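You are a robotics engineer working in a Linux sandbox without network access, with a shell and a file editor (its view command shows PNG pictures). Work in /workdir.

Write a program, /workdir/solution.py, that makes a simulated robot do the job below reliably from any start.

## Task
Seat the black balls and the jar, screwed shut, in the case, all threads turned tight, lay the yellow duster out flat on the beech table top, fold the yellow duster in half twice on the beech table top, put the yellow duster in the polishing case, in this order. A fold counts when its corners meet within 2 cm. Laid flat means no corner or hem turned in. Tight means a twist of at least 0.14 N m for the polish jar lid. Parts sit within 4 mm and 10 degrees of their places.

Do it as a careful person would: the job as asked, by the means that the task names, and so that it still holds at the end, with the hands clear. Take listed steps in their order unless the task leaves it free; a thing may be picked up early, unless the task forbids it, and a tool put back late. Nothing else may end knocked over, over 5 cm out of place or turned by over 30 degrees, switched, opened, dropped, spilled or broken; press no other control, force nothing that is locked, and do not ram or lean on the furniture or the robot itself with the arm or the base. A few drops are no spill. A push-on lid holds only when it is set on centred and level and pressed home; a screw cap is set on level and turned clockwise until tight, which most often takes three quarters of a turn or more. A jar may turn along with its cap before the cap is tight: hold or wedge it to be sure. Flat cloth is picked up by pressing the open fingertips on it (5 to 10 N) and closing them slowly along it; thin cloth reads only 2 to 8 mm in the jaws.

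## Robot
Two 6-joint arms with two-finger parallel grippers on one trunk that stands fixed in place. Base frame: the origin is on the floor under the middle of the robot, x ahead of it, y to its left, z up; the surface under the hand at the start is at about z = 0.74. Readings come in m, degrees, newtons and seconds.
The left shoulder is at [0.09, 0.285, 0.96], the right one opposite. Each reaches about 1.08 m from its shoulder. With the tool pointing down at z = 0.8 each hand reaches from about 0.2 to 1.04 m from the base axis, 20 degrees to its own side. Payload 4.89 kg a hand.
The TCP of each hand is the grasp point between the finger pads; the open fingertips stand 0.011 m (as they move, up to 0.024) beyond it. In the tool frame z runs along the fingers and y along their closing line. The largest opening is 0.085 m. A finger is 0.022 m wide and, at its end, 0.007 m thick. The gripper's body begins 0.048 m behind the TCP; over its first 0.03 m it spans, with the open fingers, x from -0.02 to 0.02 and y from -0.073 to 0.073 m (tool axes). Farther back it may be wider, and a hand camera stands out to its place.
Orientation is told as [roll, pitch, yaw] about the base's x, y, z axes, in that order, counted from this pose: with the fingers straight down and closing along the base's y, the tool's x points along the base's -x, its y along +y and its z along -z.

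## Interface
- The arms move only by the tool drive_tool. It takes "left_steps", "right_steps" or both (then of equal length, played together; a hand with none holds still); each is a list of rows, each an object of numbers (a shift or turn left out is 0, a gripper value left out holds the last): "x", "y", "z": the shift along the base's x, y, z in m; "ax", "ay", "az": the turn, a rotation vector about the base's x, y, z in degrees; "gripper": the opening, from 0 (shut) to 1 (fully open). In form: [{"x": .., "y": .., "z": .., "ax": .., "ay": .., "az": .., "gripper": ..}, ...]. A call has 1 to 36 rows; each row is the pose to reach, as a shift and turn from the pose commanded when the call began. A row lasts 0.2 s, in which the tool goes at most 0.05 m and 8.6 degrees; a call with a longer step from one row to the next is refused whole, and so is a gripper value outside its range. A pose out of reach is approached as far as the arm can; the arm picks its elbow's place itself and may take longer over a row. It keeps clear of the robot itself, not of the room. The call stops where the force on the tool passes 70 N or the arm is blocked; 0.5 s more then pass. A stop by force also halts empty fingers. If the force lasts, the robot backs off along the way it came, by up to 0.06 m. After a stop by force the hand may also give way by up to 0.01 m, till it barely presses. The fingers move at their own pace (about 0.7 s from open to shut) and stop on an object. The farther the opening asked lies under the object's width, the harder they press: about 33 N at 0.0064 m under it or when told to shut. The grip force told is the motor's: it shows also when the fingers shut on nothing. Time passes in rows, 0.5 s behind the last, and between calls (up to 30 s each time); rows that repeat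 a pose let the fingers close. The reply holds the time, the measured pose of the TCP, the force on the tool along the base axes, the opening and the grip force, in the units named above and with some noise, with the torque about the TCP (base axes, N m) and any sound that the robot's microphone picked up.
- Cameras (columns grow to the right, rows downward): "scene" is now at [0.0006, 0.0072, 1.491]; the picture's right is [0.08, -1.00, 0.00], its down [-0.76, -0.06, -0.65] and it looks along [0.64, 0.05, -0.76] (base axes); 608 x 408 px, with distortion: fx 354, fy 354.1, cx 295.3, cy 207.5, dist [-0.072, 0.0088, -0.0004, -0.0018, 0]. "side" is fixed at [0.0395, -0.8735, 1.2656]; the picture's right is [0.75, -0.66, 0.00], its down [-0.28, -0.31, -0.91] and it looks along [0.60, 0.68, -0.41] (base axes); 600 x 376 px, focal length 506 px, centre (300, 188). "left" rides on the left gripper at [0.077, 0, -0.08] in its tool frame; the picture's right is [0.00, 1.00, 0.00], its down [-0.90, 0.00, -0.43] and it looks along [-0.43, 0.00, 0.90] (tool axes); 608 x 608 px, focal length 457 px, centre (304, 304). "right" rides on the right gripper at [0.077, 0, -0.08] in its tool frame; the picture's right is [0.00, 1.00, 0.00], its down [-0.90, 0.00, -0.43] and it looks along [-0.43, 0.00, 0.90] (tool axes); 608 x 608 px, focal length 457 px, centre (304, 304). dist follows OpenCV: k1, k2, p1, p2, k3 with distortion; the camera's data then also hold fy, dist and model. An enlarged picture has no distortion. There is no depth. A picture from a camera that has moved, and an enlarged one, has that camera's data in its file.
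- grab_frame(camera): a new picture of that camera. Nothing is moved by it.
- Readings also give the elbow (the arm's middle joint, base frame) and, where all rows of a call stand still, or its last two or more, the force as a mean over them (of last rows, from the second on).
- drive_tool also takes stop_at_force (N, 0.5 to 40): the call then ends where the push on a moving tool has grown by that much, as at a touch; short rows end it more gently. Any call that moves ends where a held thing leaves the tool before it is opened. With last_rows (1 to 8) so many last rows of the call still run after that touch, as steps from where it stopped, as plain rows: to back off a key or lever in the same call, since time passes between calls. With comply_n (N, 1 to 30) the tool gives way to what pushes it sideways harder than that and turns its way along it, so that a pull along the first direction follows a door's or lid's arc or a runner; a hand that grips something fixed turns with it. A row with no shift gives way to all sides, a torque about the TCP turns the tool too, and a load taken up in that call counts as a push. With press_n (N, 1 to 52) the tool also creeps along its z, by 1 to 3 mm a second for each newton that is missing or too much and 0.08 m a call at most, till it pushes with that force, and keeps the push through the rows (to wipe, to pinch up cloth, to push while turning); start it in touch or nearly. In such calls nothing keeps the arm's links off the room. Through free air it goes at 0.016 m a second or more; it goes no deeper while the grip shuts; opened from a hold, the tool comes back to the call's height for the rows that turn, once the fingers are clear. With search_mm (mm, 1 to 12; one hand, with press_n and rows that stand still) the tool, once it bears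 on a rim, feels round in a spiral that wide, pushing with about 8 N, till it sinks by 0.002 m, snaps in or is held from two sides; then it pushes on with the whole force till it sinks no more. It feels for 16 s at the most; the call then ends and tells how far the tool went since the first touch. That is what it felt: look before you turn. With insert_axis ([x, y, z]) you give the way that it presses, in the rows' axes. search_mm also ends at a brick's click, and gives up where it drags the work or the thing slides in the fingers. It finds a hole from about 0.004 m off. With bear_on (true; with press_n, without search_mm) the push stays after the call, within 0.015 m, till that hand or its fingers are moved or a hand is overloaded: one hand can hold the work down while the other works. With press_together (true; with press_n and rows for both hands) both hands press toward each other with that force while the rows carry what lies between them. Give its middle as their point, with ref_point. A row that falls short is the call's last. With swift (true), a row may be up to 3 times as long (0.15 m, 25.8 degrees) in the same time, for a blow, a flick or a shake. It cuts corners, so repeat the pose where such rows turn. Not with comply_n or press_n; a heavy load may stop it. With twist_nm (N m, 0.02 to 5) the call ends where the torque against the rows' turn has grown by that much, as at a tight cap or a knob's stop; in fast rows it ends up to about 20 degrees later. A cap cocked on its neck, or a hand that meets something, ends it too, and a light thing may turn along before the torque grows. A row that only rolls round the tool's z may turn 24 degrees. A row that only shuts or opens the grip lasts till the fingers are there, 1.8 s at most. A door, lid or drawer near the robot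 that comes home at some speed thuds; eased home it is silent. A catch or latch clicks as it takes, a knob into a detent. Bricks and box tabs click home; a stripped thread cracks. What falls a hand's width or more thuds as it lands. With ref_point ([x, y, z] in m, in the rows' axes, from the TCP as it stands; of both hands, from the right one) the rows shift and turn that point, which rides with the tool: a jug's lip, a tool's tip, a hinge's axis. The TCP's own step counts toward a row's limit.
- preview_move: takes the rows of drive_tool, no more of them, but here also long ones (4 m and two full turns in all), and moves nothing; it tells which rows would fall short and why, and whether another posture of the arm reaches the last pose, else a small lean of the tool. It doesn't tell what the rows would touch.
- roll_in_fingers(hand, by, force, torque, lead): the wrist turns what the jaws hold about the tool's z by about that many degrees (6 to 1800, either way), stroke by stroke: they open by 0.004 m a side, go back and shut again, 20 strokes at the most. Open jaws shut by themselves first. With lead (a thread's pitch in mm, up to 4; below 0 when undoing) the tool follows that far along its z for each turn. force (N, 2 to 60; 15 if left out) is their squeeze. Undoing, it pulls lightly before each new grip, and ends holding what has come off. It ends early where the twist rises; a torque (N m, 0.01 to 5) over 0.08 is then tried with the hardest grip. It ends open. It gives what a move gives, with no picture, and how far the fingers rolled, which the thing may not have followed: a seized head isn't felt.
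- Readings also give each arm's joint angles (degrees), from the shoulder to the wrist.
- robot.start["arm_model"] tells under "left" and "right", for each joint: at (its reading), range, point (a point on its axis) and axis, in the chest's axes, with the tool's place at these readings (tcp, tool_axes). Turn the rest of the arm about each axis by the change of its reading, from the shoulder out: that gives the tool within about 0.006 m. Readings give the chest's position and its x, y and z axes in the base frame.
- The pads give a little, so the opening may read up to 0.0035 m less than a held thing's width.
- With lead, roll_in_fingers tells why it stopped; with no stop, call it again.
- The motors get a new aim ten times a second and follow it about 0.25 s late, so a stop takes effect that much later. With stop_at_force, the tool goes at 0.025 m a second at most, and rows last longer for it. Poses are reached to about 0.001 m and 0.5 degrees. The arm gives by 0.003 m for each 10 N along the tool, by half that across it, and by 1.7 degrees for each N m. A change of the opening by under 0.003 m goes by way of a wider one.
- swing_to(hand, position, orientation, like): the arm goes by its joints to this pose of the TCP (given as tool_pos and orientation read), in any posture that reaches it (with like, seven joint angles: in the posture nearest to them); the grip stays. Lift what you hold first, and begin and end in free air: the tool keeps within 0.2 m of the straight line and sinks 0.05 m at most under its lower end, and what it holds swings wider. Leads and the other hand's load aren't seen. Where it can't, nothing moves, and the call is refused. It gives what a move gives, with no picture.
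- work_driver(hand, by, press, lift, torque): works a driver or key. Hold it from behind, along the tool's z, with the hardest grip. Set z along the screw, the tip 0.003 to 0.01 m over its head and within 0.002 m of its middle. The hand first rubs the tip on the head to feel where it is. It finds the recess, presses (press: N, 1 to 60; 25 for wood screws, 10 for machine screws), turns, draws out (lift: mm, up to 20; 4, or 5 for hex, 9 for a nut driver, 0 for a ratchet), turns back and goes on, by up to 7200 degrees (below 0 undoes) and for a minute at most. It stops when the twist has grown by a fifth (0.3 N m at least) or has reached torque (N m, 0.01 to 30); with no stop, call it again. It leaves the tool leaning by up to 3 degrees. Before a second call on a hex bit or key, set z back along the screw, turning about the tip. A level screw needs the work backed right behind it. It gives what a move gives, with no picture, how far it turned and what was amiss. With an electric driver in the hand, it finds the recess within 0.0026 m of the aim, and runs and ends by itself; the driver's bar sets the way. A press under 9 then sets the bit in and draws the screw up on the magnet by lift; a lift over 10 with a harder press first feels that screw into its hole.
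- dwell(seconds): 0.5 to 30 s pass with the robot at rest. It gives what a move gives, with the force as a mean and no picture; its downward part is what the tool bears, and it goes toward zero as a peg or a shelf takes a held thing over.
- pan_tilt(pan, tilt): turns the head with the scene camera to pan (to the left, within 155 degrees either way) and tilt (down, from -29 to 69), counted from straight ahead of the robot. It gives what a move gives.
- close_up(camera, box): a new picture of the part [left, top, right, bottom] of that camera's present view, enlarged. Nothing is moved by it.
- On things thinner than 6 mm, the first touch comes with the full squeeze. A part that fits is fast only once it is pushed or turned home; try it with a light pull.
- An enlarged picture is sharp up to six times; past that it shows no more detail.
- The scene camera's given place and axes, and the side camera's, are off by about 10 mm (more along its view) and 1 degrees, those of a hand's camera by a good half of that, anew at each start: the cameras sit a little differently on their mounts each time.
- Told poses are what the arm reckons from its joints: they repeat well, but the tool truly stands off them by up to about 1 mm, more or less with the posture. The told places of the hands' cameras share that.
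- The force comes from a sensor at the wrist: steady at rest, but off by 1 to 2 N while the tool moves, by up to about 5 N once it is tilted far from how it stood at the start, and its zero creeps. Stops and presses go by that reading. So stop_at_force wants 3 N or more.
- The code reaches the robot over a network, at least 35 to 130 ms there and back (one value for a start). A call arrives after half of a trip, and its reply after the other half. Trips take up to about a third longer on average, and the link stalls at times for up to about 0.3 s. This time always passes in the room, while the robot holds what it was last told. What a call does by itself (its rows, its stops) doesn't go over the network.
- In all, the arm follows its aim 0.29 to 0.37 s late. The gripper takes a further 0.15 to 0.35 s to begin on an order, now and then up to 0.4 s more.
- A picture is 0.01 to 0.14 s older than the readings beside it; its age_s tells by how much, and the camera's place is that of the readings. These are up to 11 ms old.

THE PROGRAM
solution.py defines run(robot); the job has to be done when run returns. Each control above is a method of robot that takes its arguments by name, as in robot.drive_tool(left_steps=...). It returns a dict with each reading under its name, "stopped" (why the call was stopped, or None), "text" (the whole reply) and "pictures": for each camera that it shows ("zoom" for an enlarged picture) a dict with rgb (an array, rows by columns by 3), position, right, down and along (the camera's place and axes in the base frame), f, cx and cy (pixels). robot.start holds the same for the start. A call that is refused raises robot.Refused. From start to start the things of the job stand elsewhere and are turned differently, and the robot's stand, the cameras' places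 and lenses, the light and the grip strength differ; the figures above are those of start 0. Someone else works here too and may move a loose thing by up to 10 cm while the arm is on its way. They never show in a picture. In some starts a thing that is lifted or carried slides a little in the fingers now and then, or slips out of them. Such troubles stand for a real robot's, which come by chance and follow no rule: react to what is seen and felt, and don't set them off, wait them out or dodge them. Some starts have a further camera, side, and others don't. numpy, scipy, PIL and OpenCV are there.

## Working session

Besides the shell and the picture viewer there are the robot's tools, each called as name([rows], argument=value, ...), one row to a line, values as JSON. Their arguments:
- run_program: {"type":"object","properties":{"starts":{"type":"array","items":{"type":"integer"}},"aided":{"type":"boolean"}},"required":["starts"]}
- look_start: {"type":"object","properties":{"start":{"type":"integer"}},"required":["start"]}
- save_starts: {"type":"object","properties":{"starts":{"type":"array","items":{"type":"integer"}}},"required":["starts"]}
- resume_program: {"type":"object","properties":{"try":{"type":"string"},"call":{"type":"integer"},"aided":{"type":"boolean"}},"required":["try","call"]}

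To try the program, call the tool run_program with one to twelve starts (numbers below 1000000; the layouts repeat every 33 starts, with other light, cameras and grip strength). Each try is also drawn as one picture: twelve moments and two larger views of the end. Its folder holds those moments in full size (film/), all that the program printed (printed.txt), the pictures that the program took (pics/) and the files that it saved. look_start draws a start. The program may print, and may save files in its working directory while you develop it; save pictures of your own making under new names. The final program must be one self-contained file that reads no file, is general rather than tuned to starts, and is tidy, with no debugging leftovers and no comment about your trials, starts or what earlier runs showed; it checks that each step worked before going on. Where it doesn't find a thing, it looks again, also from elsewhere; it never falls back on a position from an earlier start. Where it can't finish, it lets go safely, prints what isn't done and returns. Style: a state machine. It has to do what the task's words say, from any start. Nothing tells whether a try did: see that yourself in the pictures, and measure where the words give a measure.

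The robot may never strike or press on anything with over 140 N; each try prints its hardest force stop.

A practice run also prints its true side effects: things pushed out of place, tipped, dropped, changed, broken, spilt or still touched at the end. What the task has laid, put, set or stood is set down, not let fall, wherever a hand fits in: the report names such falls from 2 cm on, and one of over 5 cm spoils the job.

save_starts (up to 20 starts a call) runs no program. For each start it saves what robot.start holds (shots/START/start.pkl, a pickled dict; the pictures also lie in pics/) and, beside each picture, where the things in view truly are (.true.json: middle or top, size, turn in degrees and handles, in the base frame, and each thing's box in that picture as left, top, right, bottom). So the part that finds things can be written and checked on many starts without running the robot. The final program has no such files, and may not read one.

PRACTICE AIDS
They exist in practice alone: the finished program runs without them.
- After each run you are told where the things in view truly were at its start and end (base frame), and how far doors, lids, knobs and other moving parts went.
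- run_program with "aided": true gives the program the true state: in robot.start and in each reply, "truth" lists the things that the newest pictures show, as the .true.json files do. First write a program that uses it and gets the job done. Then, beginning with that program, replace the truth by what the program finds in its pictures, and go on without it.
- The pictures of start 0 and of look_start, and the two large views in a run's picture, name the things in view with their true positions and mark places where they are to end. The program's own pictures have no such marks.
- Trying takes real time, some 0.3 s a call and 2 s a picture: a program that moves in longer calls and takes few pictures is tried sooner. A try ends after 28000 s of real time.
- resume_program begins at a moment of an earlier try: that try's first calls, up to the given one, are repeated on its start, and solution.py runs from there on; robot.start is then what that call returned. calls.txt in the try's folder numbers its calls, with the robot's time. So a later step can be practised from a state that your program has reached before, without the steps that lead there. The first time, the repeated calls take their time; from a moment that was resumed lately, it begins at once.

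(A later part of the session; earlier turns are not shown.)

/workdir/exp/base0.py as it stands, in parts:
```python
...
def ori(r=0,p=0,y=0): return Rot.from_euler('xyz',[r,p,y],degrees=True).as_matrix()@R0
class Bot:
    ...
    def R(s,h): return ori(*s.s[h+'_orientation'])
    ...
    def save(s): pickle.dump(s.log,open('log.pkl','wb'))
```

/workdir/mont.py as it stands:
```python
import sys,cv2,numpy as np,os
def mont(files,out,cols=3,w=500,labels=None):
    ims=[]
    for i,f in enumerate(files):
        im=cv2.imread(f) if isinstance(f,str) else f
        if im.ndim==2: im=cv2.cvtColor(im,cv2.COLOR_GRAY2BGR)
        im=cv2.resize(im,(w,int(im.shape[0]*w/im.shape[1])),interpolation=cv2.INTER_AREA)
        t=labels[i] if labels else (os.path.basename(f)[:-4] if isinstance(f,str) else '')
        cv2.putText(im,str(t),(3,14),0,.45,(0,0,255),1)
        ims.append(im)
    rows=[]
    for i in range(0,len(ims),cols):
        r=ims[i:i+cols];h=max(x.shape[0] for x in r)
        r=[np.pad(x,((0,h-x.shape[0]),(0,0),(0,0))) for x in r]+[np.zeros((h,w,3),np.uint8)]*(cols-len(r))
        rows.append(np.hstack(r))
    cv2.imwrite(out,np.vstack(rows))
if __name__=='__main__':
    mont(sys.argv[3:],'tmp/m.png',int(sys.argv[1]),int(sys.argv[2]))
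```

run_program(starts=[1,5,11,16], aided=true)

```text
start 1: the program ran to its end; ended at 39 s after 25 calls; force stops 0; side effects: none; picture: runs/004_start1/film.png
truly, at the start (base frame, m): polish jar middle [0.503, -0.173, 0.763], turned -91.0 degrees; black ball middle [0.511, -0.238, 0.751], turned -99.0 degrees; black ball middle [0.538, -0.333, 0.746], turned 11.0 degrees; polish jar lid middle [0.586, -0.031, 0.746], turned 66.0 degrees; yellow duster middle [0.674, 0.459, 0.762], its own corners [[0.671, 0.469, 0.741], [0.635, 0.357, 0.741], [0.63, 0.455, 0.789], [0.727, 0.56, 0.74]], 23% lying open; beech table top top [0.743, 0.08, 0.74], turned 90.0 degrees; polishing case top [0.679, -0.235, 0.745], turned -90.0 degrees; ball rest middle [0.507, -0.258, 0.744], turned -13.0 degrees; polishing case middle [0.713, -0.235, 0.75], turned -90.0 degrees; light switch rocker middle [1.034, 0.55, 1.143], turned to 7.0 degrees (shut -7.0, open 7.0)
truly, at the end (base frame, m): polish jar middle [0.503, -0.173, 0.763], turned -91.0 degrees; black ball middle [0.511, -0.238, 0.751], turned -99.0 degrees; black ball middle [0.538, -0.333, 0.746], turned 11.0 degrees; polish jar lid middle [0.586, -0.031, 0.746], turned 66.0 degrees; yellow duster middle [0.706, 0.221, 0.749], its own corners [[0.738, 0.209, 0.741], [0.708, 0.033, 0.741], [0.798, 0.181, 0.741], [0.711, 0.414, 0.748]], 53% lying open; beech table top top [0.743, 0.08, 0.74], turned 90.0 degrees; polishing case top [0.679, -0.235, 0.745], turned -90.0 degrees; ball rest middle [0.507, -0.258, 0.744], turned -13.0 degrees; polishing case middle [0.713, -0.235, 0.75], turned -90.0 degrees
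truly, parts that move: light switch rocker turns from -7 (shut) to 7 (open) degrees: 7 at the start, 7 to 7 on the way, 7 at the end
0.1502, 1.03] [0.0, -60.0, 89.7] F [-0.5, -0.2, 0.3] T [-0.04, 0.02, -0.06] w 0.0851 g 0.0 None
touch left t 8.4 real 7 [0.6393, 0.369, 0.7642] [-0.1, 0.1, -20.8] F [-0.8, -0.6, 1.3] T [0.09, -0.12, 0.0] w 0.0405 g 0.1 stopped in row 5 (left hand): the force on the tool changed by as much as was asked; the commanded pose now lies on the row's line, as far along as the tool got
pinch left t 12.3 real 14 [0.6401, 0.3691, 0.7652] [0.1, -0.1, -21.1] F [-0.2, 0.1, 9.0] T [0.04, -0.09, 0.01] w 0.0016 g 27.4 None
 left t 13.6 real 18 [0.6388, 0.3691, 0.842] [-0.1, 0.2, -21.1] F [-0.3, 0.3, -0.4] T [-0.01, -0.04, 0.0] w 0.0016 g 28.0 None
 left t 16.4 real 24 [0.6803, 0.2998, 1.2394] [0.1, 0.1, 0.1] F [-0.3, 0.1, -0.9] T [0.01, -0.03, -0.03] w 0.0016 g 27.3 None
 left t 17.3 real 26 [0.6803, 0.2998, 1.2394] [0.1, 0.0, 0.0] F [0.1, -0.5, -0.5] T [0.08, 0.02, -0.02] w 0.0016 g 28.6 None
[{'name': 'yellow duster', 'centre': [0.669, 0.297, 1.031], 'corners': [[0.587, 0.32, 0.892], [0.626, 0.235, 0.956], [0.755, 0.263, 0.962], [0.758, 0.33, 0.973]], 'top_z': 1.228, 'own_corners': [[0.703, 0.267, 0.977], [0.674, 0.292, 1.206], [0.758, 0.33, 0.973], [0.633, 0.342, 0.84]], 'lies_open': 0.15}]
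 left t 19.0 real 29 [0.6805, 0.2997, 1.2389] [0.0, -0.4, 60.0] F [0.0, -0.2, 0.0] T [0.03, 0.02, -0.02] w 0.0016 g 27.7 None
[{'name': 'yellow duster', 'centre': [0.683, 0.293, 1.029], 'corners': [[0.633, 0.221, 0.89], [0.724, 0.24, 0.954], [0.749, 0.365, 0.961], [0.673, 0.377, 0.974]], 'top_z': 1.227, 'own_corners': [[0.709, 0.322, 0.977], [0.684, 0.291, 1.206], [0.673, 0.377, 0.974], [0.637, 0.27, 0.837]], 'lies_open': 0.13}]
 left t 20.8 real 32 [0.6804, 0.2995, 1.2395] [-0.1, 0.1, 120.1] F [-0.2, 0.0, -0.1] T [0.01, -0.02, -0.02] w 0.0021 g 28.1 None
[{'name': 'yellow duster', 'centre': [0.685, 0.302, 1.03], 'corners': [[0.619, 0.316, 0.972], [0.733, 0.239, 0.888], [0.749, 0.315, 0.948], [0.639, 0.392, 0.965]], 'top_z': 1.227, 'own_corners': [[0.663, 0.319, 0.977], [0.69, 0.298, 1.206], [0.619, 0.316, 0.972], [0.688, 0.262, 0.836]], 'lies_open': 0.12}]
 left t 39.1 real 60 [0.6795, 0.2501, 1.0998] [0.1, 9.9, 0.1] F [-0.8, -0.3, -0.2] T [0.05, -0.1, -0.02] w 0.0851 g 0.1 None
[{'name': 'yellow duster', 'centre': [0.706, 0.221, 0.749], 'corners': [[0.623, 0.338, 0.748], [0.708, 0.033, 0.741], [0.785, 0.114, 0.75], [0.711, 0.414, 0.748]], 'top_z': 0.774, 'own_corners': [[0.738, 0.209, 0.741], [0.708, 0.033, 0.741], [0.798, 0.181, 0.741], [0.711, 0.414, 0.748]], 'lies_open': 0.53}]

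start 5: the program ran to its end; ended at 41 s after 25 calls; force stops 0; side effects: none; picture: runs/004_start5/film.png
truly, at the start (base frame, m): polish jar middle [0.555, -0.135, 0.763], turned -41.0 degrees; black ball middle [0.523, -0.209, 0.746], turned 161.0 degrees; black ball middle [0.672, -0.328, 0.746], turned 93.0 degrees; polish jar lid middle [0.56, 0.071, 0.746], turned -54.0 degrees; yellow duster middle [0.658, 0.503, 0.754], its own corners [[0.678, 0.506, 0.741], [0.683, 0.415, 0.741], [0.608, 0.519, 0.754], [0.66, 0.635, 0.741]], 22% lying open; beech table top top [0.793, 0.13, 0.74], turned 90.0 degrees; polishing case top [0.729, -0.185, 0.745], turned -90.0 degrees; ball rest middle [0.567, -0.268, 0.744], turned 0.0 degrees; polishing case middle [0.763, -0.185, 0.75], turned -90.0 degrees
truly, at the end (base frame, m): polish jar middle [0.555, -0.135, 0.763], turned -41.0 degrees; black ball middle [0.523, -0.209, 0.746], turned 161.0 degrees; black ball middle [0.672, -0.328, 0.746], turned 93.0 degrees; polish jar lid middle [0.56, 0.071, 0.746], turned -54.0 degrees; yellow duster middle [0.685, 0.166, 0.75], its own corners [[0.631, 0.235, 0.741], [0.725, 0.035, 0.759], [0.778, 0.228, 0.747], [0.658, 0.342, 0.743]], 46% lying open; beech table top top [0.793, 0.13, 0.74], turned 90.0 degrees; polishing case top [0.729, -0.185, 0.745], turned -90.0 degrees; ball rest middle [0.567, -0.268, 0.744], turned 0.0 degrees; polishing case middle [0.763, -0.185, 0.75], turned -90.0 degrees
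truly, parts that move: light switch rocker turns from -7 (shut) to 7 (open) degrees: 7 at the start, 7 to 7 on the way, 7 at the end
 2 [0.6205, -0.1497, 1.0307] [-0.3, -60.2, 90.2] F [3.1, 2.1, 0.4] T [-0.15, 0.21, 0.4] w 0.0853 g 0.1 None
touch left t 7.7 real 8 [0.6804, 0.4265, 0.7652] [0.2, 0.1, 15.8] F [0.2, 0.3, 2.9] T [-0.03, 0.05, 0.0] w 0.04 g 0.3 stopped in row 5 (left hand): the force on the tool changed by as much as was asked; the commanded pose now lies on the row's line, as far along as the tool got
pinch left t 16.5 real 30 [0.6799, 0.4271, 0.766] [0.0, 0.0, 15.8] F [0.5, 1.3, 6.7] T [0.05, 0.06, -0.01] w 0.0065 g 3.1 None
 left t 18.2 real 37 [0.679, 0.4265, 0.842] [0.0, 0.2, 15.8] F [0.1, 0.0, -0.5] T [-0.01, 0.01, -0.01] w 0.0027 g 20.7 None
 left t 20.9 real 45 [0.6801, 0.3005, 1.2405] [-0.2, 0.1, 0.3] F [-0.3, 0.2, -0.8] T [-0.03, -0.05, 0.02] w 0.0027 g 20.6 None
 left t 21.8 real 49 [0.6806, 0.3002, 1.2407] [0.3, -0.4, -0.2] F [-0.4, -0.3, -0.1] T [0.02, -0.05, 0.02] w 0.0027 g 19.9 None
[{'name': 'yellow duster', 'centre': [0.657, 0.306, 1.087], 'corners': [[0.601, 0.342, 0.946], [0.615, 0.242, 1.022], [0.743, 0.277, 1.036], [0.694, 0.334, 1.031]], 'top_z': 1.239, 'own_corners': [[0.634, 0.283, 1.0], [0.684, 0.3, 1.226], [0.694, 0.334, 1.031], [0.639, 0.358, 0.908]], 'lies_open': 0.12}]
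 left t 23.3 real 54 [0.6809, 0.2999, 1.2402] [0.1, 0.1, 59.9] F [0.1, 0.1, -0.4] T [-0.02, 0.01, -0.02] w 0.0024 g 21.3 None
[{'name': 'yellow duster', 'centre': [0.667, 0.28, 1.087], 'corners': [[0.616, 0.237, 0.946], [0.714, 0.223, 1.023], [0.727, 0.347, 1.035], [0.655, 0.324, 1.03]], 'top_z': 1.24, 'own_corners': [[0.682, 0.251, 1.001], [0.682, 0.303, 1.226], [0.655, 0.324, 1.03], [0.615, 0.277, 0.906]], 'lies_open': 0.12}]
 left t 24.8 real 60 [0.681, 0.3001, 1.2398] [-0.1, 0.0, 120.0] F [-0.1, -0.2, -0.2] T [0.03, -0.03, -0.01] w 0.0024 g 20.2 None
[{'name': 'yellow duster', 'centre': [0.691, 0.279, 1.086], 'corners': [[0.647, 0.295, 1.029], [0.699, 0.216, 0.944], [0.765, 0.289, 1.023], [0.668, 0.367, 1.035]], 'top_z': 1.24, 'own_corners': [[0.725, 0.277, 1.0], [0.679, 0.303, 1.226], [0.647, 0.295, 1.029], [0.664, 0.236, 0.906]], 'lies_open': 0.12}]
 left t 41.0 real 92 [0.6798, 0.2504, 1.1002] [-0.1, 10.0, 0.0] F [0.0, 0.4, -0.2] T [-0.06, 0.0, 0.02] w 0.0853 g 0.0 None
[{'name': 'yellow duster', 'centre': [0.685, 0.166, 0.75], 'corners': [[0.586, 0.236, 0.747], [0.697, 0.021, 0.761], [0.813, 0.207, 0.754], [0.658, 0.342, 0.743]], 'top_z': 0.778, 'own_corners': [[0.631, 0.235, 0.741], [0.725, 0.035, 0.759], [0.778, 0.228, 0.747], [0.658, 0.342, 0.743]], 'lies_open': 0.46}]

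start 11: the program ran to its end; ended at 44 s after 25 calls; force stops 0; side effects: none; picture: runs/004_start11/film.png
truly, at the start (base frame, m): polish jar middle [0.616, -0.112, 0.763], turned -168.0 degrees; black ball middle [0.707, -0.429, 0.746], turned 105.0 degrees; polish jar lid middle [0.506, -0.157, 0.746], turned 79.0 degrees; yellow duster middle [0.645, 0.368, 0.762], its own corners [[0.639, 0.385, 0.741], [0.628, 0.271, 0.741], [0.617, 0.367, 0.775], [0.66, 0.478, 0.741]], 20% lying open; beech table top top [0.743, 0.03, 0.74], turned 90.0 degrees; polishing case top [0.679, -0.285, 0.745], turned -90.0 degrees; ball rest middle [0.517, -0.368, 0.744], turned 0.0 degrees; polishing case middle [0.713, -0.285, 0.75], turned -90.0 degrees
truly, at the end (base frame, m): polish jar middle [0.616, -0.112, 0.763], turned -168.0 degrees; polish jar lid middle [0.506, -0.157, 0.746], turned 79.0 degrees; yellow duster middle [0.737, 0.187, 0.751], its own corners [[0.667, 0.286, 0.754], [0.747, 0.042, 0.756], [0.738, 0.247, 0.744], [0.791, 0.346, 0.741]], 38% lying open; beech table top top [0.743, 0.03, 0.74], turned 90.0 degrees; polishing case top [0.679, -0.285, 0.745], turned -90.0 degrees; ball rest middle [0.517, -0.368, 0.744], turned 0.0 degrees; polishing case middle [0.713, -0.285, 0.75], turned -90.0 degrees; light switch rocker middle [1.034, 0.5, 1.143], turned to 7.0 degrees (shut -7.0, open 7.0)
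truly, parts that move: light switch rocker turns from -7 (shut) to 7 (open) degrees: 7 at the start, 7 to 7 on the way, 7 at the end
0.6205, -0.1501, 1.0302] [-0.4, -60.2, 90.2] F [1.6, 0.4, 2.3] T [-0.26, 0.1, 0.21] w 0.0852 g 0.0 None
touch left t 8.8 real 9 [0.6305, 0.2828, 0.7671] [0.2, -0.1, -9.7] F [1.1, -0.3, 2.8] T [0.1, 0.17, 0.0] w 0.0405 g 1.0 stopped in row 5 (left hand): the force on the tool changed by as much as was asked; the commanded pose now lies on the row's line, as far along as the tool got
pinch left t 17.1 real 25 [0.6302, 0.2824, 0.7681] [0.1, -0.1, -9.8] F [0.8, 0.2, 7.4] T [-0.06, 0.06, -0.01] w 0.0077 g 6.9 None
 left t 19.1 real 31 [0.6305, 0.2825, 0.8451] [0.1, 0.1, -9.7] F [0.3, 0.2, -0.5] T [-0.02, 0.04, -0.02] w 0.0024 g 26.3 None
 left t 21.9 real 37 [0.6789, 0.3003, 1.2403] [-0.1, 0.0, -0.5] F [0.2, -0.2, -0.5] T [0.03, 0.03, -0.04] w 0.0024 g 27.1 None
 left t 22.9 real 40 [0.6792, 0.3001, 1.2401] [0.0, 0.0, 0.3] F [-0.1, -0.4, 0.3] T [0.06, 0.0, -0.03] w 0.0024 g 26.4 None
[{'name': 'yellow duster', 'centre': [0.688, 0.303, 1.064], 'corners': [[0.629, 0.303, 0.969], [0.707, 0.255, 0.908], [0.767, 0.314, 0.956], [0.696, 0.375, 1.015]], 'top_z': 1.229, 'own_corners': [[0.629, 0.303, 0.969], [0.688, 0.266, 1.205], [0.676, 0.3, 1.013], [0.741, 0.272, 0.886]], 'lies_open': 0.14}]
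 left t 24.6 real 44 [0.6794, 0.3, 1.2407] [0.1, 0.1, 59.9] F [0.1, -0.4, 0.0] T [0.06, 0.02, -0.04] w 0.0024 g 26.5 None
[{'name': 'yellow duster', 'centre': [0.676, 0.305, 1.064], 'corners': [[0.603, 0.322, 1.023], [0.691, 0.247, 0.954], [0.726, 0.281, 0.924], [0.671, 0.37, 0.953]], 'top_z': 1.23, 'own_corners': [[0.655, 0.253, 0.968], [0.713, 0.293, 1.208], [0.676, 0.303, 1.015], [0.711, 0.337, 0.884]], 'lies_open': 0.13}]
 left t 26.3 real 48 [0.6794, 0.3003, 1.2406] [-0.2, -0.4, 119.9] F [0.2, -0.1, -0.3] T [0.01, 0.03, -0.03] w 0.0024 g 26.6 None
[{'name': 'yellow duster', 'centre': [0.673, 0.305, 1.064], 'corners': [[0.613, 0.334, 0.954], [0.622, 0.248, 1.021], [0.734, 0.293, 0.954], [0.717, 0.339, 0.925]], 'top_z': 1.23, 'own_corners': [[0.699, 0.258, 0.966], [0.703, 0.326, 1.209], [0.668, 0.307, 1.015], [0.661, 0.353, 0.886]], 'lies_open': 0.12}]
 left t 43.8 real 80 [0.6796, 0.2504, 1.0997] [-0.1, 9.6, 0.0] F [0.6, 0.3, 0.1] T [-0.06, 0.07, -0.01] w 0.0852 g 0.0 None
[{'name': 'yellow duster', 'centre': [0.737, 0.187, 0.751], 'corners': [[0.702, 0.05, 0.748], [0.747, 0.042, 0.756], [0.833, 0.288, 0.75], [0.791, 0.346, 0.741]], 'top_z': 0.776, 'own_corners': [[0.667, 0.286, 0.754], [0.747, 0.042, 0.756], [0.738, 0.247, 0.744], [0.791, 0.346, 0.741]], 'lies_open': 0.38}]

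start 16: the program ran to its end; ended at 39 s after 25 calls; force stops 0; side effects: none; picture: runs/004_start16/film.png
truly, at the start (base frame, m): polish jar middle [0.594, -0.186, 0.763], turned 154.0 degrees; black ball middle [0.734, -0.556, 0.746], turned 55.0 degrees; black ball middle [0.482, -0.317, 0.746], turned -28.0 degrees; polish jar lid middle [0.513, -0.612, 0.746], turned 136.0 degrees; yellow duster middle [0.67, 0.233, 0.757], its own corners [[0.694, 0.211, 0.741], [0.669, 0.116, 0.752], [0.613, 0.268, 0.743], [0.712, 0.352, 0.742]], 24% lying open; beech table top top [0.743, -0.07, 0.74], turned 90.0 degrees; polishing case top [0.679, -0.385, 0.745], turned -90.0 degrees; ball rest middle [0.517, -0.468, 0.744], turned 0.0 degrees; polishing case middle [0.713, -0.385, 0.75], turned -90.0 degrees
truly, at the end (base frame, m): polish jar middle [0.594, -0.186, 0.763], turned 154.0 degrees; black ball middle [0.734, -0.556, 0.746], turned 55.0 degrees; black ball middle [0.482, -0.317, 0.746], turned -28.0 degrees; polish jar lid middle [0.513, -0.612, 0.746], turned 136.0 degrees; yellow duster middle [0.738, 0.232, 0.749], its own corners [[0.709, 0.319, 0.752], [0.7, 0.049, 0.759], [0.748, 0.303, 0.741], [0.692, 0.396, 0.746]], 34% lying open; beech table top top [0.743, -0.07, 0.74], turned 90.0 degrees; polishing case top [0.679, -0.385, 0.745], turned -90.0 degrees; ball rest middle [0.517, -0.468, 0.744], turned 0.0 degrees; polishing case middle [0.713, -0.385, 0.75], turned -90.0 degrees
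truly, parts that move: light switch rocker turns from -7 (shut) to 7 (open) degrees: 7 at the start, 7 to 7 on the way, 7 at the end
, -0.1494, 1.0304] [-0.7, -59.8, 90.6] F [0.5, 1.0, -0.3] T [0.03, 0.03, 0.02] w 0.0851 g 0.1 None
touch left t 8.5 real 8 [0.6693, 0.1278, 0.7647] [0.3, 0.0, -0.5] F [-0.1, 0.1, 1.7] T [0.01, -0.03, 0.0] w 0.0399 g 0.1 stopped in row 5 (left hand): the force on the tool changed by as much as was asked; the commanded pose now lies on the row's line, as far along as the tool got
pinch left t 12.3 real 17 [0.6695, 0.128, 0.7661] [-0.2, -0.1, -0.4] F [0.4, -1.1, 6.2] T [-0.04, 0.02, 0.0] w 0.0015 g 26.5 None
 left t 13.6 real 21 [0.6689, 0.1282, 0.8424] [-0.1, 0.1, -0.4] F [-0.4, 0.0, 0.0] T [0.02, -0.06, -0.01] w 0.0015 g 26.3 None
 left t 16.4 real 26 [0.6805, 0.3008, 1.2398] [-0.1, 0.1, -0.4] F [0.1, 0.1, 0.1] T [-0.01, 0.01, 0.0] w 0.0015 g 27.0 None
 left t 17.3 real 29 [0.6803, 0.3005, 1.2402] [-0.1, 0.1, 0.1] F [-0.2, -0.4, 0.4] T [0.05, -0.04, -0.01] w 0.0015 g 26.5 None
[{'name': 'yellow duster', 'centre': [0.691, 0.309, 1.022], 'corners': [[0.633, 0.35, 0.941], [0.669, 0.253, 0.881], [0.768, 0.322, 0.91], [0.726, 0.379, 0.958]], 'top_z': 1.231, 'own_corners': [[0.636, 0.281, 0.943], [0.672, 0.3, 1.231], [0.66, 0.316, 0.969], [0.716, 0.291, 0.841]], 'lies_open': 0.14}]
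 left t 18.8 real 32 [0.6803, 0.3003, 1.2397] [0.4, -0.2, 59.9] F [-0.5, -0.6, 0.1] T [0.07, -0.05, -0.02] w 0.0015 g 26.9 None
[{'name': 'yellow duster', 'centre': [0.687, 0.318, 1.022], 'corners': [[0.595, 0.32, 0.943], [0.661, 0.272, 1.012], [0.771, 0.338, 0.903], [0.712, 0.394, 0.954]], 'top_z': 1.23, 'own_corners': [[0.665, 0.274, 0.941], [0.676, 0.293, 1.23], [0.639, 0.337, 0.969], [0.734, 0.308, 0.841]], 'lies_open': 0.15}]
 left t 20.5 real 35 [0.6803, 0.3004, 1.2407] [-0.1, -0.2, 120.3] F [-0.1, -0.1, 0.6] T [0.01, -0.01, -0.03] w 0.0015 g 26.6 None
[{'name': 'yellow duster', 'centre': [0.674, 0.312, 1.022], 'corners': [[0.617, 0.25, 0.941], [0.711, 0.269, 0.882], [0.701, 0.388, 0.909], [0.628, 0.373, 0.952]], 'top_z': 1.231, 'own_corners': [[0.696, 0.277, 0.941], [0.685, 0.293, 1.231], [0.639, 0.283, 0.969], [0.714, 0.327, 0.842]], 'lies_open': 0.14}]
 left t 39.1 real 69 [0.6804, 0.2508, 1.0997] [-0.2, 10.1, -0.1] F [0.5, -0.3, 0.0] T [0.03, 0.06, -0.01] w 0.0851 g 0.1 None
[{'name': 'yellow duster', 'centre': [0.738, 0.232, 0.749], 'corners': [[0.662, 0.364, 0.744], [0.7, 0.049, 0.759], [0.738, 0.058, 0.761], [0.789, 0.319, 0.755]], 'top_z': 0.775, 'own_corners': [[0.709, 0.319, 0.752], [0.7, 0.049, 0.759], [0.748, 0.303, 0.741], [0.692, 0.396, 0.746]], 'lies_open': 0.34}]
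```

```bash
cd /workdir; ls runs; for d in $(ls -d runs/* | tail -4); do echo $d; sed -e "s/'corners.*'own_corners'//" $d/printed.txt | cut -c1-220; done
```

```text
003_start0
004_start1
004_start11
004_start16
004_start5
runs/004_start1
began 14:29:15
 right t 3.5 real 2 [0.6196, -0.1502, 1.03] [0.0, -60.0, 89.7] F [-0.5, -0.2, 0.3] T [-0.04, 0.02, -0.06] w 0.0851 g 0.0 None
touch left t 8.4 real 7 [0.6393, 0.369, 0.7642] [-0.1, 0.1, -20.8] F [-0.8, -0.6, 1.3] T [0.09, -0.12, 0.0] w 0.0405 g 0.1 stopped in row 5 (left hand): the force on the tool changed by as much as was asked; the commande
pinch left t 12.3 real 14 [0.6401, 0.3691, 0.7652] [0.1, -0.1, -21.1] F [-0.2, 0.1, 9.0] T [0.04, -0.09, 0.01] w 0.0016 g 27.4 None
 left t 13.6 real 18 [0.6388, 0.3691, 0.842] [-0.1, 0.2, -21.1] F [-0.3, 0.3, -0.4] T [-0.01, -0.04, 0.0] w 0.0016 g 28.0 None
 left t 16.4 real 24 [0.6803, 0.2998, 1.2394] [0.1, 0.1, 0.1] F [-0.3, 0.1, -0.9] T [0.01, -0.03, -0.03] w 0.0016 g 27.3 None
 left t 17.3 real 26 [0.6803, 0.2998, 1.2394] [0.1, 0.0, 0.0] F [0.1, -0.5, -0.5] T [0.08, 0.02, -0.02] w 0.0016 g 28.6 None
[{'name': 'yellow duster', 'centre': [0.669, 0.297, 1.031], : [[0.703, 0.267, 0.977], [0.674, 0.292, 1.206], [0.758, 0.33, 0.973], [0.633, 0.342, 0.84]], 'lies_open': 0.15}]
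 left t 19.0 real 29 [0.6805, 0.2997, 1.2389] [0.0, -0.4, 60.0] F [0.0, -0.2, 0.0] T [0.03, 0.02, -0.02] w 0.0016 g 27.7 None
[{'name': 'yellow duster', 'centre': [0.683, 0.293, 1.029], : [[0.709, 0.322, 0.977], [0.684, 0.291, 1.206], [0.673, 0.377, 0.974], [0.637, 0.27, 0.837]], 'lies_open': 0.13}]
 left t 20.8 real 32 [0.6804, 0.2995, 1.2395] [-0.1, 0.1, 120.1] F [-0.2, 0.0, -0.1] T [0.01, -0.02, -0.02] w 0.0021 g 28.1 None
[{'name': 'yellow duster', 'centre': [0.685, 0.302, 1.03], : [[0.663, 0.319, 0.977], [0.69, 0.298, 1.206], [0.619, 0.316, 0.972], [0.688, 0.262, 0.836]], 'lies_open': 0.12}]
 left t 39.1 real 60 [0.6795, 0.2501, 1.0998] [0.1, 9.9, 0.1] F [-0.8, -0.3, -0.2] T [0.05, -0.1, -0.02] w 0.0851 g 0.1 None
[{'name': 'yellow duster', 'centre': [0.706, 0.221, 0.749], : [[0.738, 0.209, 0.741], [0.708, 0.033, 0.741], [0.798, 0.181, 0.741], [0.711, 0.414, 0.748]], 'lies_open': 0.53}]
runs/004_start11
began 14:29:14
 right t 3.7 real 2 [0.6205, -0.1501, 1.0302] [-0.4, -60.2, 90.2] F [1.6, 0.4, 2.3] T [-0.26, 0.1, 0.21] w 0.0852 g 0.0 None
touch left t 8.8 real 9 [0.6305, 0.2828, 0.7671] [0.2, -0.1, -9.7] F [1.1, -0.3, 2.8] T [0.1, 0.17, 0.0] w 0.0405 g 1.0 stopped in row 5 (left hand): the force on the tool changed by as much as was asked; the commanded p
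pinch left t 17.1 real 25 [0.6302, 0.2824, 0.7681] [0.1, -0.1, -9.8] F [0.8, 0.2, 7.4] T [-0.06, 0.06, -0.01] w 0.0077 g 6.9 None
 left t 19.1 real 31 [0.6305, 0.2825, 0.8451] [0.1, 0.1, -9.7] F [0.3, 0.2, -0.5] T [-0.02, 0.04, -0.02] w 0.0024 g 26.3 None
 left t 21.9 real 37 [0.6789, 0.3003, 1.2403] [-0.1, 0.0, -0.5] F [0.2, -0.2, -0.5] T [0.03, 0.03, -0.04] w 0.0024 g 27.1 None
 left t 22.9 real 40 [0.6792, 0.3001, 1.2401] [0.0, 0.0, 0.3] F [-0.1, -0.4, 0.3] T [0.06, 0.0, -0.03] w 0.0024 g 26.4 None
[{'name': 'yellow duster', 'centre': [0.688, 0.303, 1.064], : [[0.629, 0.303, 0.969], [0.688, 0.266, 1.205], [0.676, 0.3, 1.013], [0.741, 0.272, 0.886]], 'lies_open': 0.14}]
 left t 24.6 real 44 [0.6794, 0.3, 1.2407] [0.1, 0.1, 59.9] F [0.1, -0.4, 0.0] T [0.06, 0.02, -0.04] w 0.0024 g 26.5 None
[{'name': 'yellow duster', 'centre': [0.676, 0.305, 1.064], : [[0.655, 0.253, 0.968], [0.713, 0.293, 1.208], [0.676, 0.303, 1.015], [0.711, 0.337, 0.884]], 'lies_open': 0.13}]
 left t 26.3 real 48 [0.6794, 0.3003, 1.2406] [-0.2, -0.4, 119.9] F [0.2, -0.1, -0.3] T [0.01, 0.03, -0.03] w 0.0024 g 26.6 None
[{'name': 'yellow duster', 'centre': [0.673, 0.305, 1.064], : [[0.699, 0.258, 0.966], [0.703, 0.326, 1.209], [0.668, 0.307, 1.015], [0.661, 0.353, 0.886]], 'lies_open': 0.12}]
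 left t 43.8 real 80 [0.6796, 0.2504, 1.0997] [-0.1, 9.6, 0.0] F [0.6, 0.3, 0.1] T [-0.06, 0.07, -0.01] w 0.0852 g 0.0 None
[{'name': 'yellow duster', 'centre': [0.737, 0.187, 0.751], : [[0.667, 0.286, 0.754], [0.747, 0.042, 0.756], [0.738, 0.247, 0.744], [0.791, 0.346, 0.741]], 'lies_open': 0.38}]
runs/004_start16
began 14:29:16
 right t 3.5 real 2 [0.6197, -0.1494, 1.0304] [-0.7, -59.8, 90.6] F [0.5, 1.0, -0.3] T [0.03, 0.03, 0.02] w 0.0851 g 0.1 None
touch left t 8.5 real 8 [0.6693, 0.1278, 0.7647] [0.3, 0.0, -0.5] F [-0.1, 0.1, 1.7] T [0.01, -0.03, 0.0] w 0.0399 g 0.1 stopped in row 5 (left hand): the force on the tool changed by as much as was asked; the commanded 
pinch left t 12.3 real 17 [0.6695, 0.128, 0.7661] [-0.2, -0.1, -0.4] F [0.4, -1.1, 6.2] T [-0.04, 0.02, 0.0] w 0.0015 g 26.5 None
 left t 13.6 real 21 [0.6689, 0.1282, 0.8424] [-0.1, 0.1, -0.4] F [-0.4, 0.0, 0.0] T [0.02, -0.06, -0.01] w 0.0015 g 26.3 None
 left t 16.4 real 26 [0.6805, 0.3008, 1.2398] [-0.1, 0.1, -0.4] F [0.1, 0.1, 0.1] T [-0.01, 0.01, 0.0] w 0.0015 g 27.0 None
 left t 17.3 real 29 [0.6803, 0.3005, 1.2402] [-0.1, 0.1, 0.1] F [-0.2, -0.4, 0.4] T [0.05, -0.04, -0.01] w 0.0015 g 26.5 None
[{'name': 'yellow duster', 'centre': [0.691, 0.309, 1.022], : [[0.636, 0.281, 0.943], [0.672, 0.3, 1.231], [0.66, 0.316, 0.969], [0.716, 0.291, 0.841]], 'lies_open': 0.14}]
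 left t 18.8 real 32 [0.6803, 0.3003, 1.2397] [0.4, -0.2, 59.9] F [-0.5, -0.6, 0.1] T [0.07, -0.05, -0.02] w 0.0015 g 26.9 None
[{'name': 'yellow duster', 'centre': [0.687, 0.318, 1.022], : [[0.665, 0.274, 0.941], [0.676, 0.293, 1.23], [0.639, 0.337, 0.969], [0.734, 0.308, 0.841]], 'lies_open': 0.15}]
 left t 20.5 real 35 [0.6803, 0.3004, 1.2407] [-0.1, -0.2, 120.3] F [-0.1, -0.1, 0.6] T [0.01, -0.01, -0.03] w 0.0015 g 26.6 None
[{'name': 'yellow duster', 'centre': [0.674, 0.312, 1.022], : [[0.696, 0.277, 0.941], [0.685, 0.293, 1.231], [0.639, 0.283, 0.969], [0.714, 0.327, 0.842]], 'lies_open': 0.14}]
 left t 39.1 real 69 [0.6804, 0.2508, 1.0997] [-0.2, 10.1, -0.1] F [0.5, -0.3, 0.0] T [0.03, 0.06, -0.01] w 0.0851 g 0.1 None
[{'name': 'yellow duster', 'centre': [0.738, 0.232, 0.749], : [[0.709, 0.319, 0.752], [0.7, 0.049, 0.759], [0.748, 0.303, 0.741], [0.692, 0.396, 0.746]], 'lies_open': 0.34}]
runs/004_start5
began 14:29:14
 right t 3.5 real 2 [0.6205, -0.1497, 1.0307] [-0.3, -60.2, 90.2] F [3.1, 2.1, 0.4] T [-0.15, 0.21, 0.4] w 0.0853 g 0.1 None
touch left t 7.7 real 8 [0.6804, 0.4265, 0.7652] [0.2, 0.1, 15.8] F [0.2, 0.3, 2.9] T [-0.03, 0.05, 0.0] w 0.04 g 0.3 stopped in row 5 (left hand): the force on the tool changed by as much as was asked; the commanded pos
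pinch left t 16.5 real 30 [0.6799, 0.4271, 0.766] [0.0, 0.0, 15.8] F [0.5, 1.3, 6.7] T [0.05, 0.06, -0.01] w 0.0065 g 3.1 None
 left t 18.2 real 37 [0.679, 0.4265, 0.842] [0.0, 0.2, 15.8] F [0.1, 0.0, -0.5] T [-0.01, 0.01, -0.01] w 0.0027 g 20.7 None
 left t 20.9 real 45 [0.6801, 0.3005, 1.2405] [-0.2, 0.1, 0.3] F [-0.3, 0.2, -0.8] T [-0.03, -0.05, 0.02] w 0.0027 g 20.6 None
 left t 21.8 real 49 [0.6806, 0.3002, 1.2407] [0.3, -0.4, -0.2] F [-0.4, -0.3, -0.1] T [0.02, -0.05, 0.02] w 0.0027 g 19.9 None
[{'name': 'yellow duster', 'centre': [0.657, 0.306, 1.087], : [[0.634, 0.283, 1.0], [0.684, 0.3, 1.226], [0.694, 0.334, 1.031], [0.639, 0.358, 0.908]], 'lies_open': 0.12}]
 left t 23.3 real 54 [0.6809, 0.2999, 1.2402] [0.1, 0.1, 59.9] F [0.1, 0.1, -0.4] T [-0.02, 0.01, -0.02] w 0.0024 g 21.3 None
[{'name': 'yellow duster', 'centre': [0.667, 0.28, 1.087], : [[0.682, 0.251, 1.001], [0.682, 0.303, 1.226], [0.655, 0.324, 1.03], [0.615, 0.277, 0.906]], 'lies_open': 0.12}]
 left t 24.8 real 60 [0.681, 0.3001, 1.2398] [-0.1, 0.0, 120.0] F [-0.1, -0.2, -0.2] T [0.03, -0.03, -0.01] w 0.0024 g 20.2 None
[{'name': 'yellow duster', 'centre': [0.691, 0.279, 1.086], : [[0.725, 0.277, 1.0], [0.679, 0.303, 1.226], [0.647, 0.295, 1.029], [0.664, 0.236, 0.906]], 'lies_open': 0.12}]
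 left t 41.0 real 92 [0.6798, 0.2504, 1.1002] [-0.1, 10.0, 0.0] F [0.0, 0.4, -0.2] T [-0.06, 0.0, 0.02] w 0.0853 g 0.0 None
[{'name': 'yellow duster', 'centre': [0.685, 0.166, 0.75], : [[0.631, 0.235, 0.741], [0.725, 0.035, 0.759], [0.778, 0.228, 0.747], [0.658, 0.342, 0.743]], 'lies_open': 0.46}]
```

```bash
cd /workdir; python3 - <<'E'
import glob,cv2
from mont import mont
ims=[]
for s in (1,5,11,16):
    fs=sorted(f for f in glob.glob(f'runs/004_start{s}/pics/*.png') if '/000_' not in f)
    for i in (0,2,3,4,5,6):
        im=cv2.imread(fs[i])
        if 'right' in fs[i]: im=im[::-1,::-1].copy()
        ims.append(im)
mont(ims,'tmp/m.png',6,320)
E
```

```text
(no output)
```

View /workdir/tmp/m.png

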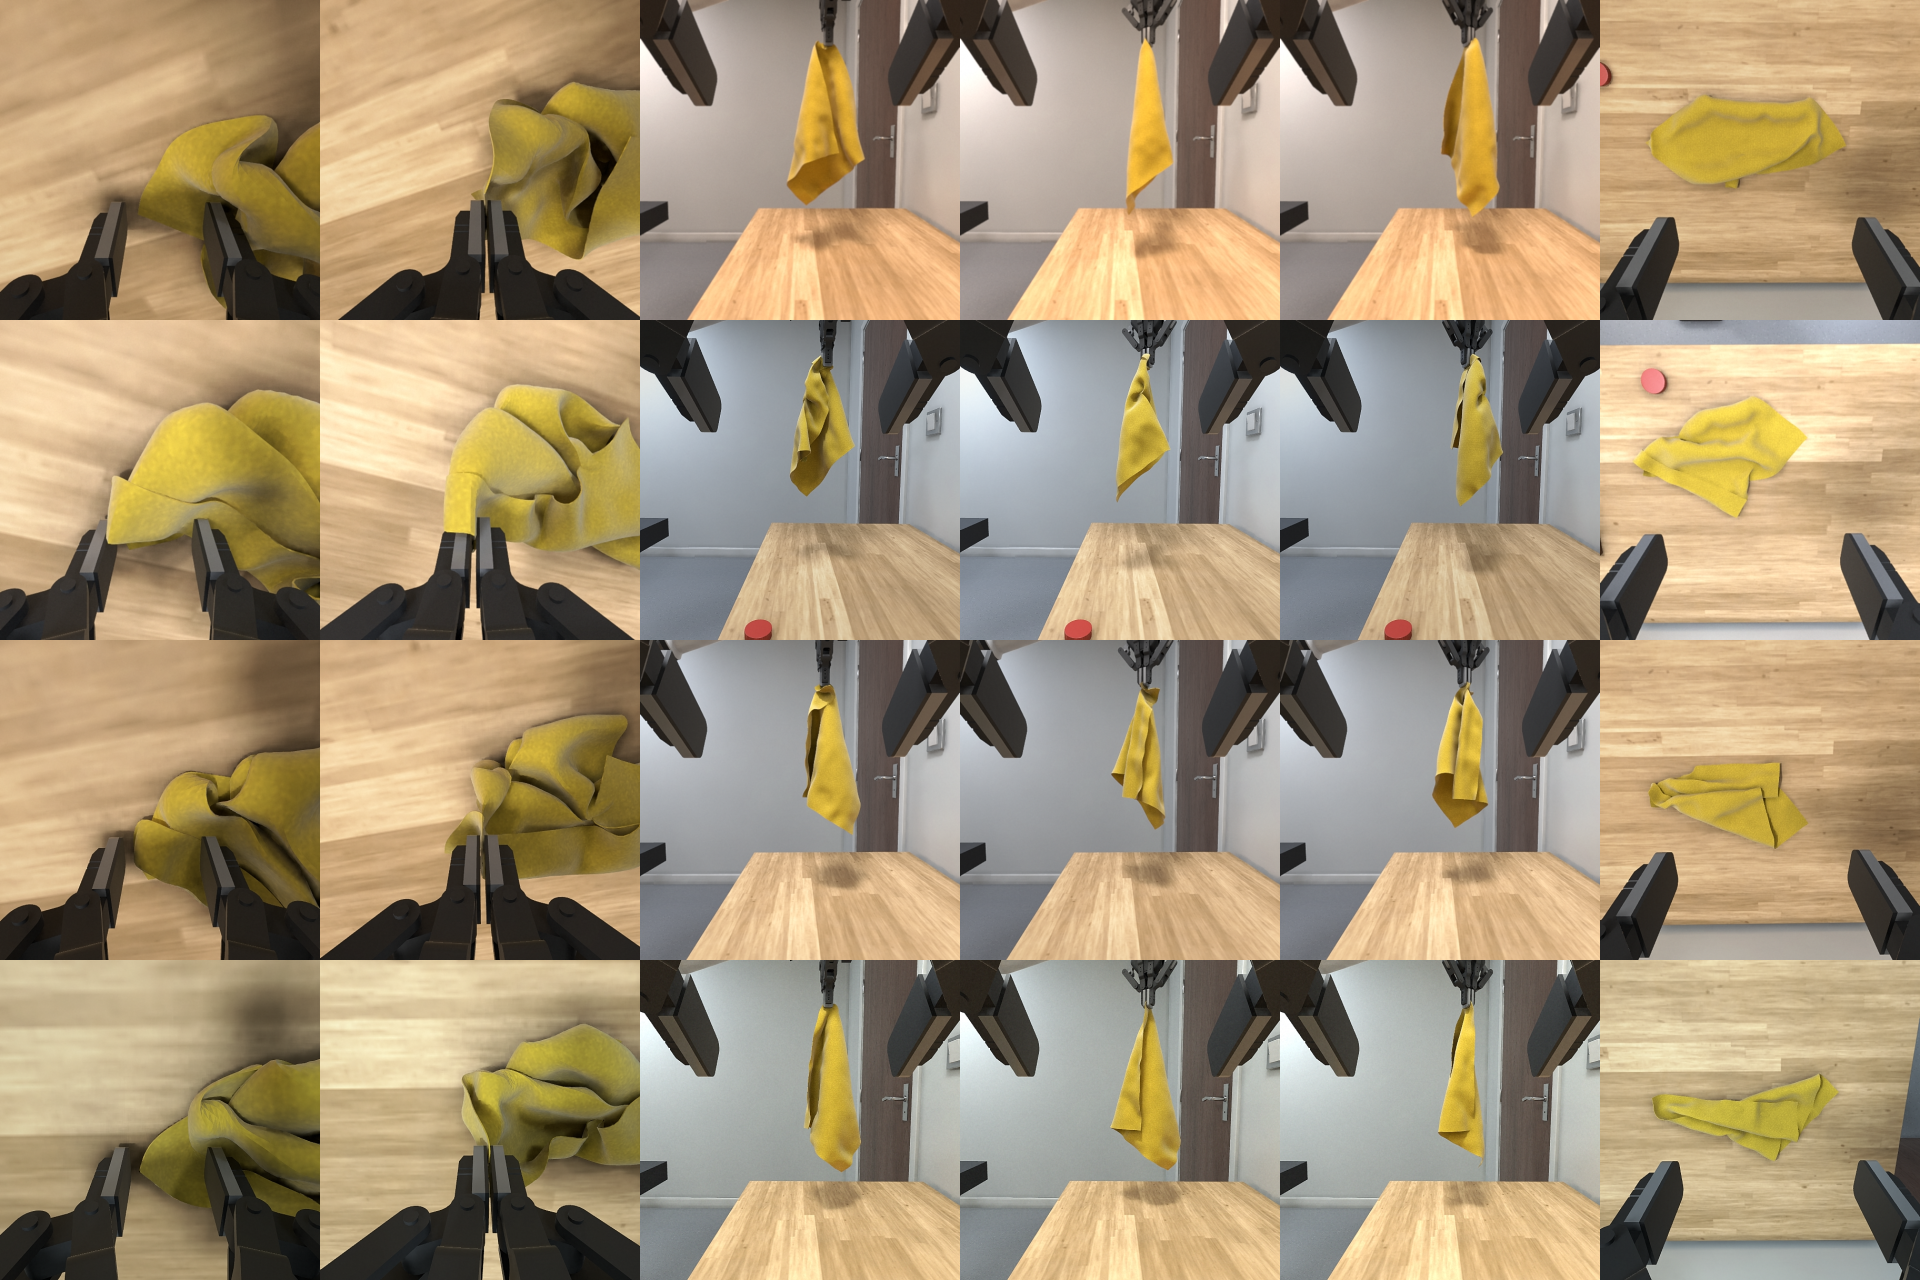

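```bash
cd /workdir && cat > tmp/cal.py <<'E'
import pickle,numpy as np,cv2,sys,time,itertools
sys.path.insert(0,'.')
from exp.base0 import *
from scipy.optimize import least_squares
L=pickle.load(open('runs/003_start0/log.pkl','rb'))
P=[([0.7998, -0.235, 0.8594],[0.0, 0.2, 0.0]),([0.7596, -0.2347, 0.9005],[-0.1, 19.4, 0.0]),([0.5809, -0.0406, 0.8597],[0.1, 0.4, -0.1]),([0.5797, -0.0398, 0.8998],[0.2, 0.0, 70.0]),([0.5797, -0.0399, 0.9001],[0.0, 0.0, -70.2]),([0.5701, -0.0901, 0.8196],[-0.4, -29.9, 80.6])]
pics=[r['pictures']['right'] for t,c,r in L[:6]]
s=pickle.load(open('shots/0/start.pkl','rb')); pics.append(s['pictures']['right']);P.append((s['right_tool_pos'],s['right_orientation']))
a=np.radians(25.5)
M=np.array([[0,1,0],[-np.cos(a),0,-np.sin(a)],[-np.sin(a),0,np.cos(a)]]).T
def cam(i,x,mode):
    p=pics[i]
    if mode==0: R=np.c_[p['right'],p['down'],p['along']];c=p['position']
    else: T=ori(*P[i][1]);R=T@M;c=np.array(P[i][0])+T@[.077,0,-.08]
    return c+R@x[:3],R@Rot.from_rotvec(x[3:6]).as_matrix(),457.1*(1+x[7])
def proj(C,X):
    q=(X-C[0])@C[1];return q[...,:2]/q[...,2:]*C[2]+303.5
def back(C,uv,z):
    d=np.c_[(uv-303.5)/C[2],np.ones(len(uv))]@C[1].T
    return C[0]+d*((z-C[0][2])/d[:,2:])
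sc=0.0007
gx,gy=np.meshgrid(np.arange(0.46,1.0,sc),np.arange(-0.45,0.2,sc));G=np.stack([gx,gy,0*gx+.74],-1)
for mode in (0,1):
  for freef in (0,1):
    x=np.zeros(8)
    for it in range(3):
        O=[]
        for i,p in enumerate(pics):
            uv=proj(cam(i,x,mode),G+[0,0,x[6]]).astype('f4')
            im=cv2.remap(p['rgb'],uv,None,cv2.INTER_LINEAR)
            hsv=cv2.cvtColor(cv2.blur(im,(5,5)),cv2.COLOR_RGB2HSV)
            m=((hsv[...,0]>13)&(hsv[...,0]<24)&(hsv[...,1]>50)&(hsv[...,2]>100)).astype('u1')
            m=cv2.morphologyEx(m,cv2.MORPH_CLOSE,np.ones((7,7)))
            g=np.log(im[...,1].astype('f4')+10);g=cv2.GaussianBlur(g,(0,0),1.2)-cv2.GaussianBlur(g,(0,0),6)
            O.append((g,cv2.erode(m,np.ones((41,41)))))
        ms=[];S=25 if it==0 else 5;H=16
        for i,j in itertools.combinations(range(len(pics)),2):
            m=O[i][1]&O[j][1];m[:45]=0;m[-45:]=0;m[:,:45]=0;m[:,-45:]=0
            if m.sum()<500: continue
            pts=cv2.goodFeaturesToTrack(O[i][0],40,0.05,15,mask=m,blockSize=11)
            A=[];B=[]
            for u,v in pts[:,0].astype(int):
                r=cv2.matchTemplate(O[j][0][v-H-S:v+H+S+1,u-H-S:u+H+S+1],O[i][0][v-H:v+H+1,u-H:u+H+1],cv2.TM_CCOEFF_NORMED)
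                _,mx,_,(a,b)=cv2.minMaxLoc(r)
                if mx<0.75 or min(a,b)==0 or max(a,b)==2*S: continue
                da=.5*(r[b,a-1]-r[b,a+1])/(r[b,a-1]+r[b,a+1]-2*mx);db=.5*(r[b-1,a]-r[b+1,a])/(r[b-1,a]+r[b+1,a]-2*mx)
                A.append(G[v,u]+[0,0,x[6]]);B.append(G[v,u]+[(a+da-S)*sc,(b+db-S)*sc,x[6]])
            if A: ms.append((i,j,proj(cam(i,x,mode),np.array(A)),proj(cam(j,x,mode),np.array(B))))
        def res(x): return np.r_[np.concatenate([(back(cam(i,x,mode),a,.74+x[6])-back(cam(j,x,mode),b,.74+x[6]))[:,:2].ravel() for i,j,a,b in ms])*1000]
        n=7+freef
        for fs in (3,0.5): x[:n]=least_squares(lambda y:res(np.r_[y,x[n:]]),x[:n],loss='cauchy',f_scale=fs,x_scale=.01).x
        r=res(x)
    print(mode,freef,len(r),np.median(abs(r)).round(3),(x*1000).round(2))
    for i in (2,3,4,6):
        im=pics[i]['rgb'].astype(int);m=(im[...,0]>2*im[...,1])&(im[...,0]>100)
        uv=proj(cam(i,x,mode),G+[0,0,.006]).astype('f4');mm=cv2.remap(m.astype('u1'),uv,None,cv2.INTER_NEAREST)>0
        print('   lid',G[mm].mean(0).round(4)[:2],end='')
    print()
    if mode==0 and not freef:
        np.save('tmp/x0.npy',x)
        s2=0.00025
        gx2,gy2=np.meshgrid(np.arange(0.56,0.87,s2),np.arange(-0.36,-0.11,s2));G2=np.stack([gx2,gy2,0*gx2+.76],-1)
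        cv2.imwrite('tmp/m.png',cv2.remap(pics[0]['rgb'][...,::-1],proj(cam(0,x,mode),G2).astype('f4'),None,cv2.INTER_CUBIC)[:,640:])
E
python3 tmp/cal.py
```

```text
0 0 840 0.195 [ 4.93  5.57  8.48  9.19  3.99 -0.21 -0.19  0.  ]
   lid [ 0.5288 -0.025 ]   lid [ 0.5282 -0.0242]   lid [ 0.5281 -0.0263]   lid [ 0.5288 -0.0245]
0 1 832 0.188 [ 4.96  5.78  8.99  9.93  3.85  0.25 -0.12 -2.34]
   lid [ 0.5289 -0.025 ]   lid [ 0.5282 -0.0241]   lid [ 0.5281 -0.0263]   lid [ 0.5289 -0.0242]
1 0 868 0.156 [ 4.81  5.33  8.82  8.93  4.65 -0.87 -0.33  0.  ]
   lid [ 0.529  -0.0249]   lid [ 0.5281 -0.0239]   lid [ 0.528  -0.0258]   lid [ 0.5288 -0.0241]
1 1 836 0.155 [ 4.78  5.2   8.53  8.47  4.8  -1.06 -0.39  1.45]
   lid [ 0.5289 -0.025 ]   lid [ 0.5281 -0.024 ]   lid [ 0.528  -0.0258]   lid [ 0.5288 -0.0242]
```

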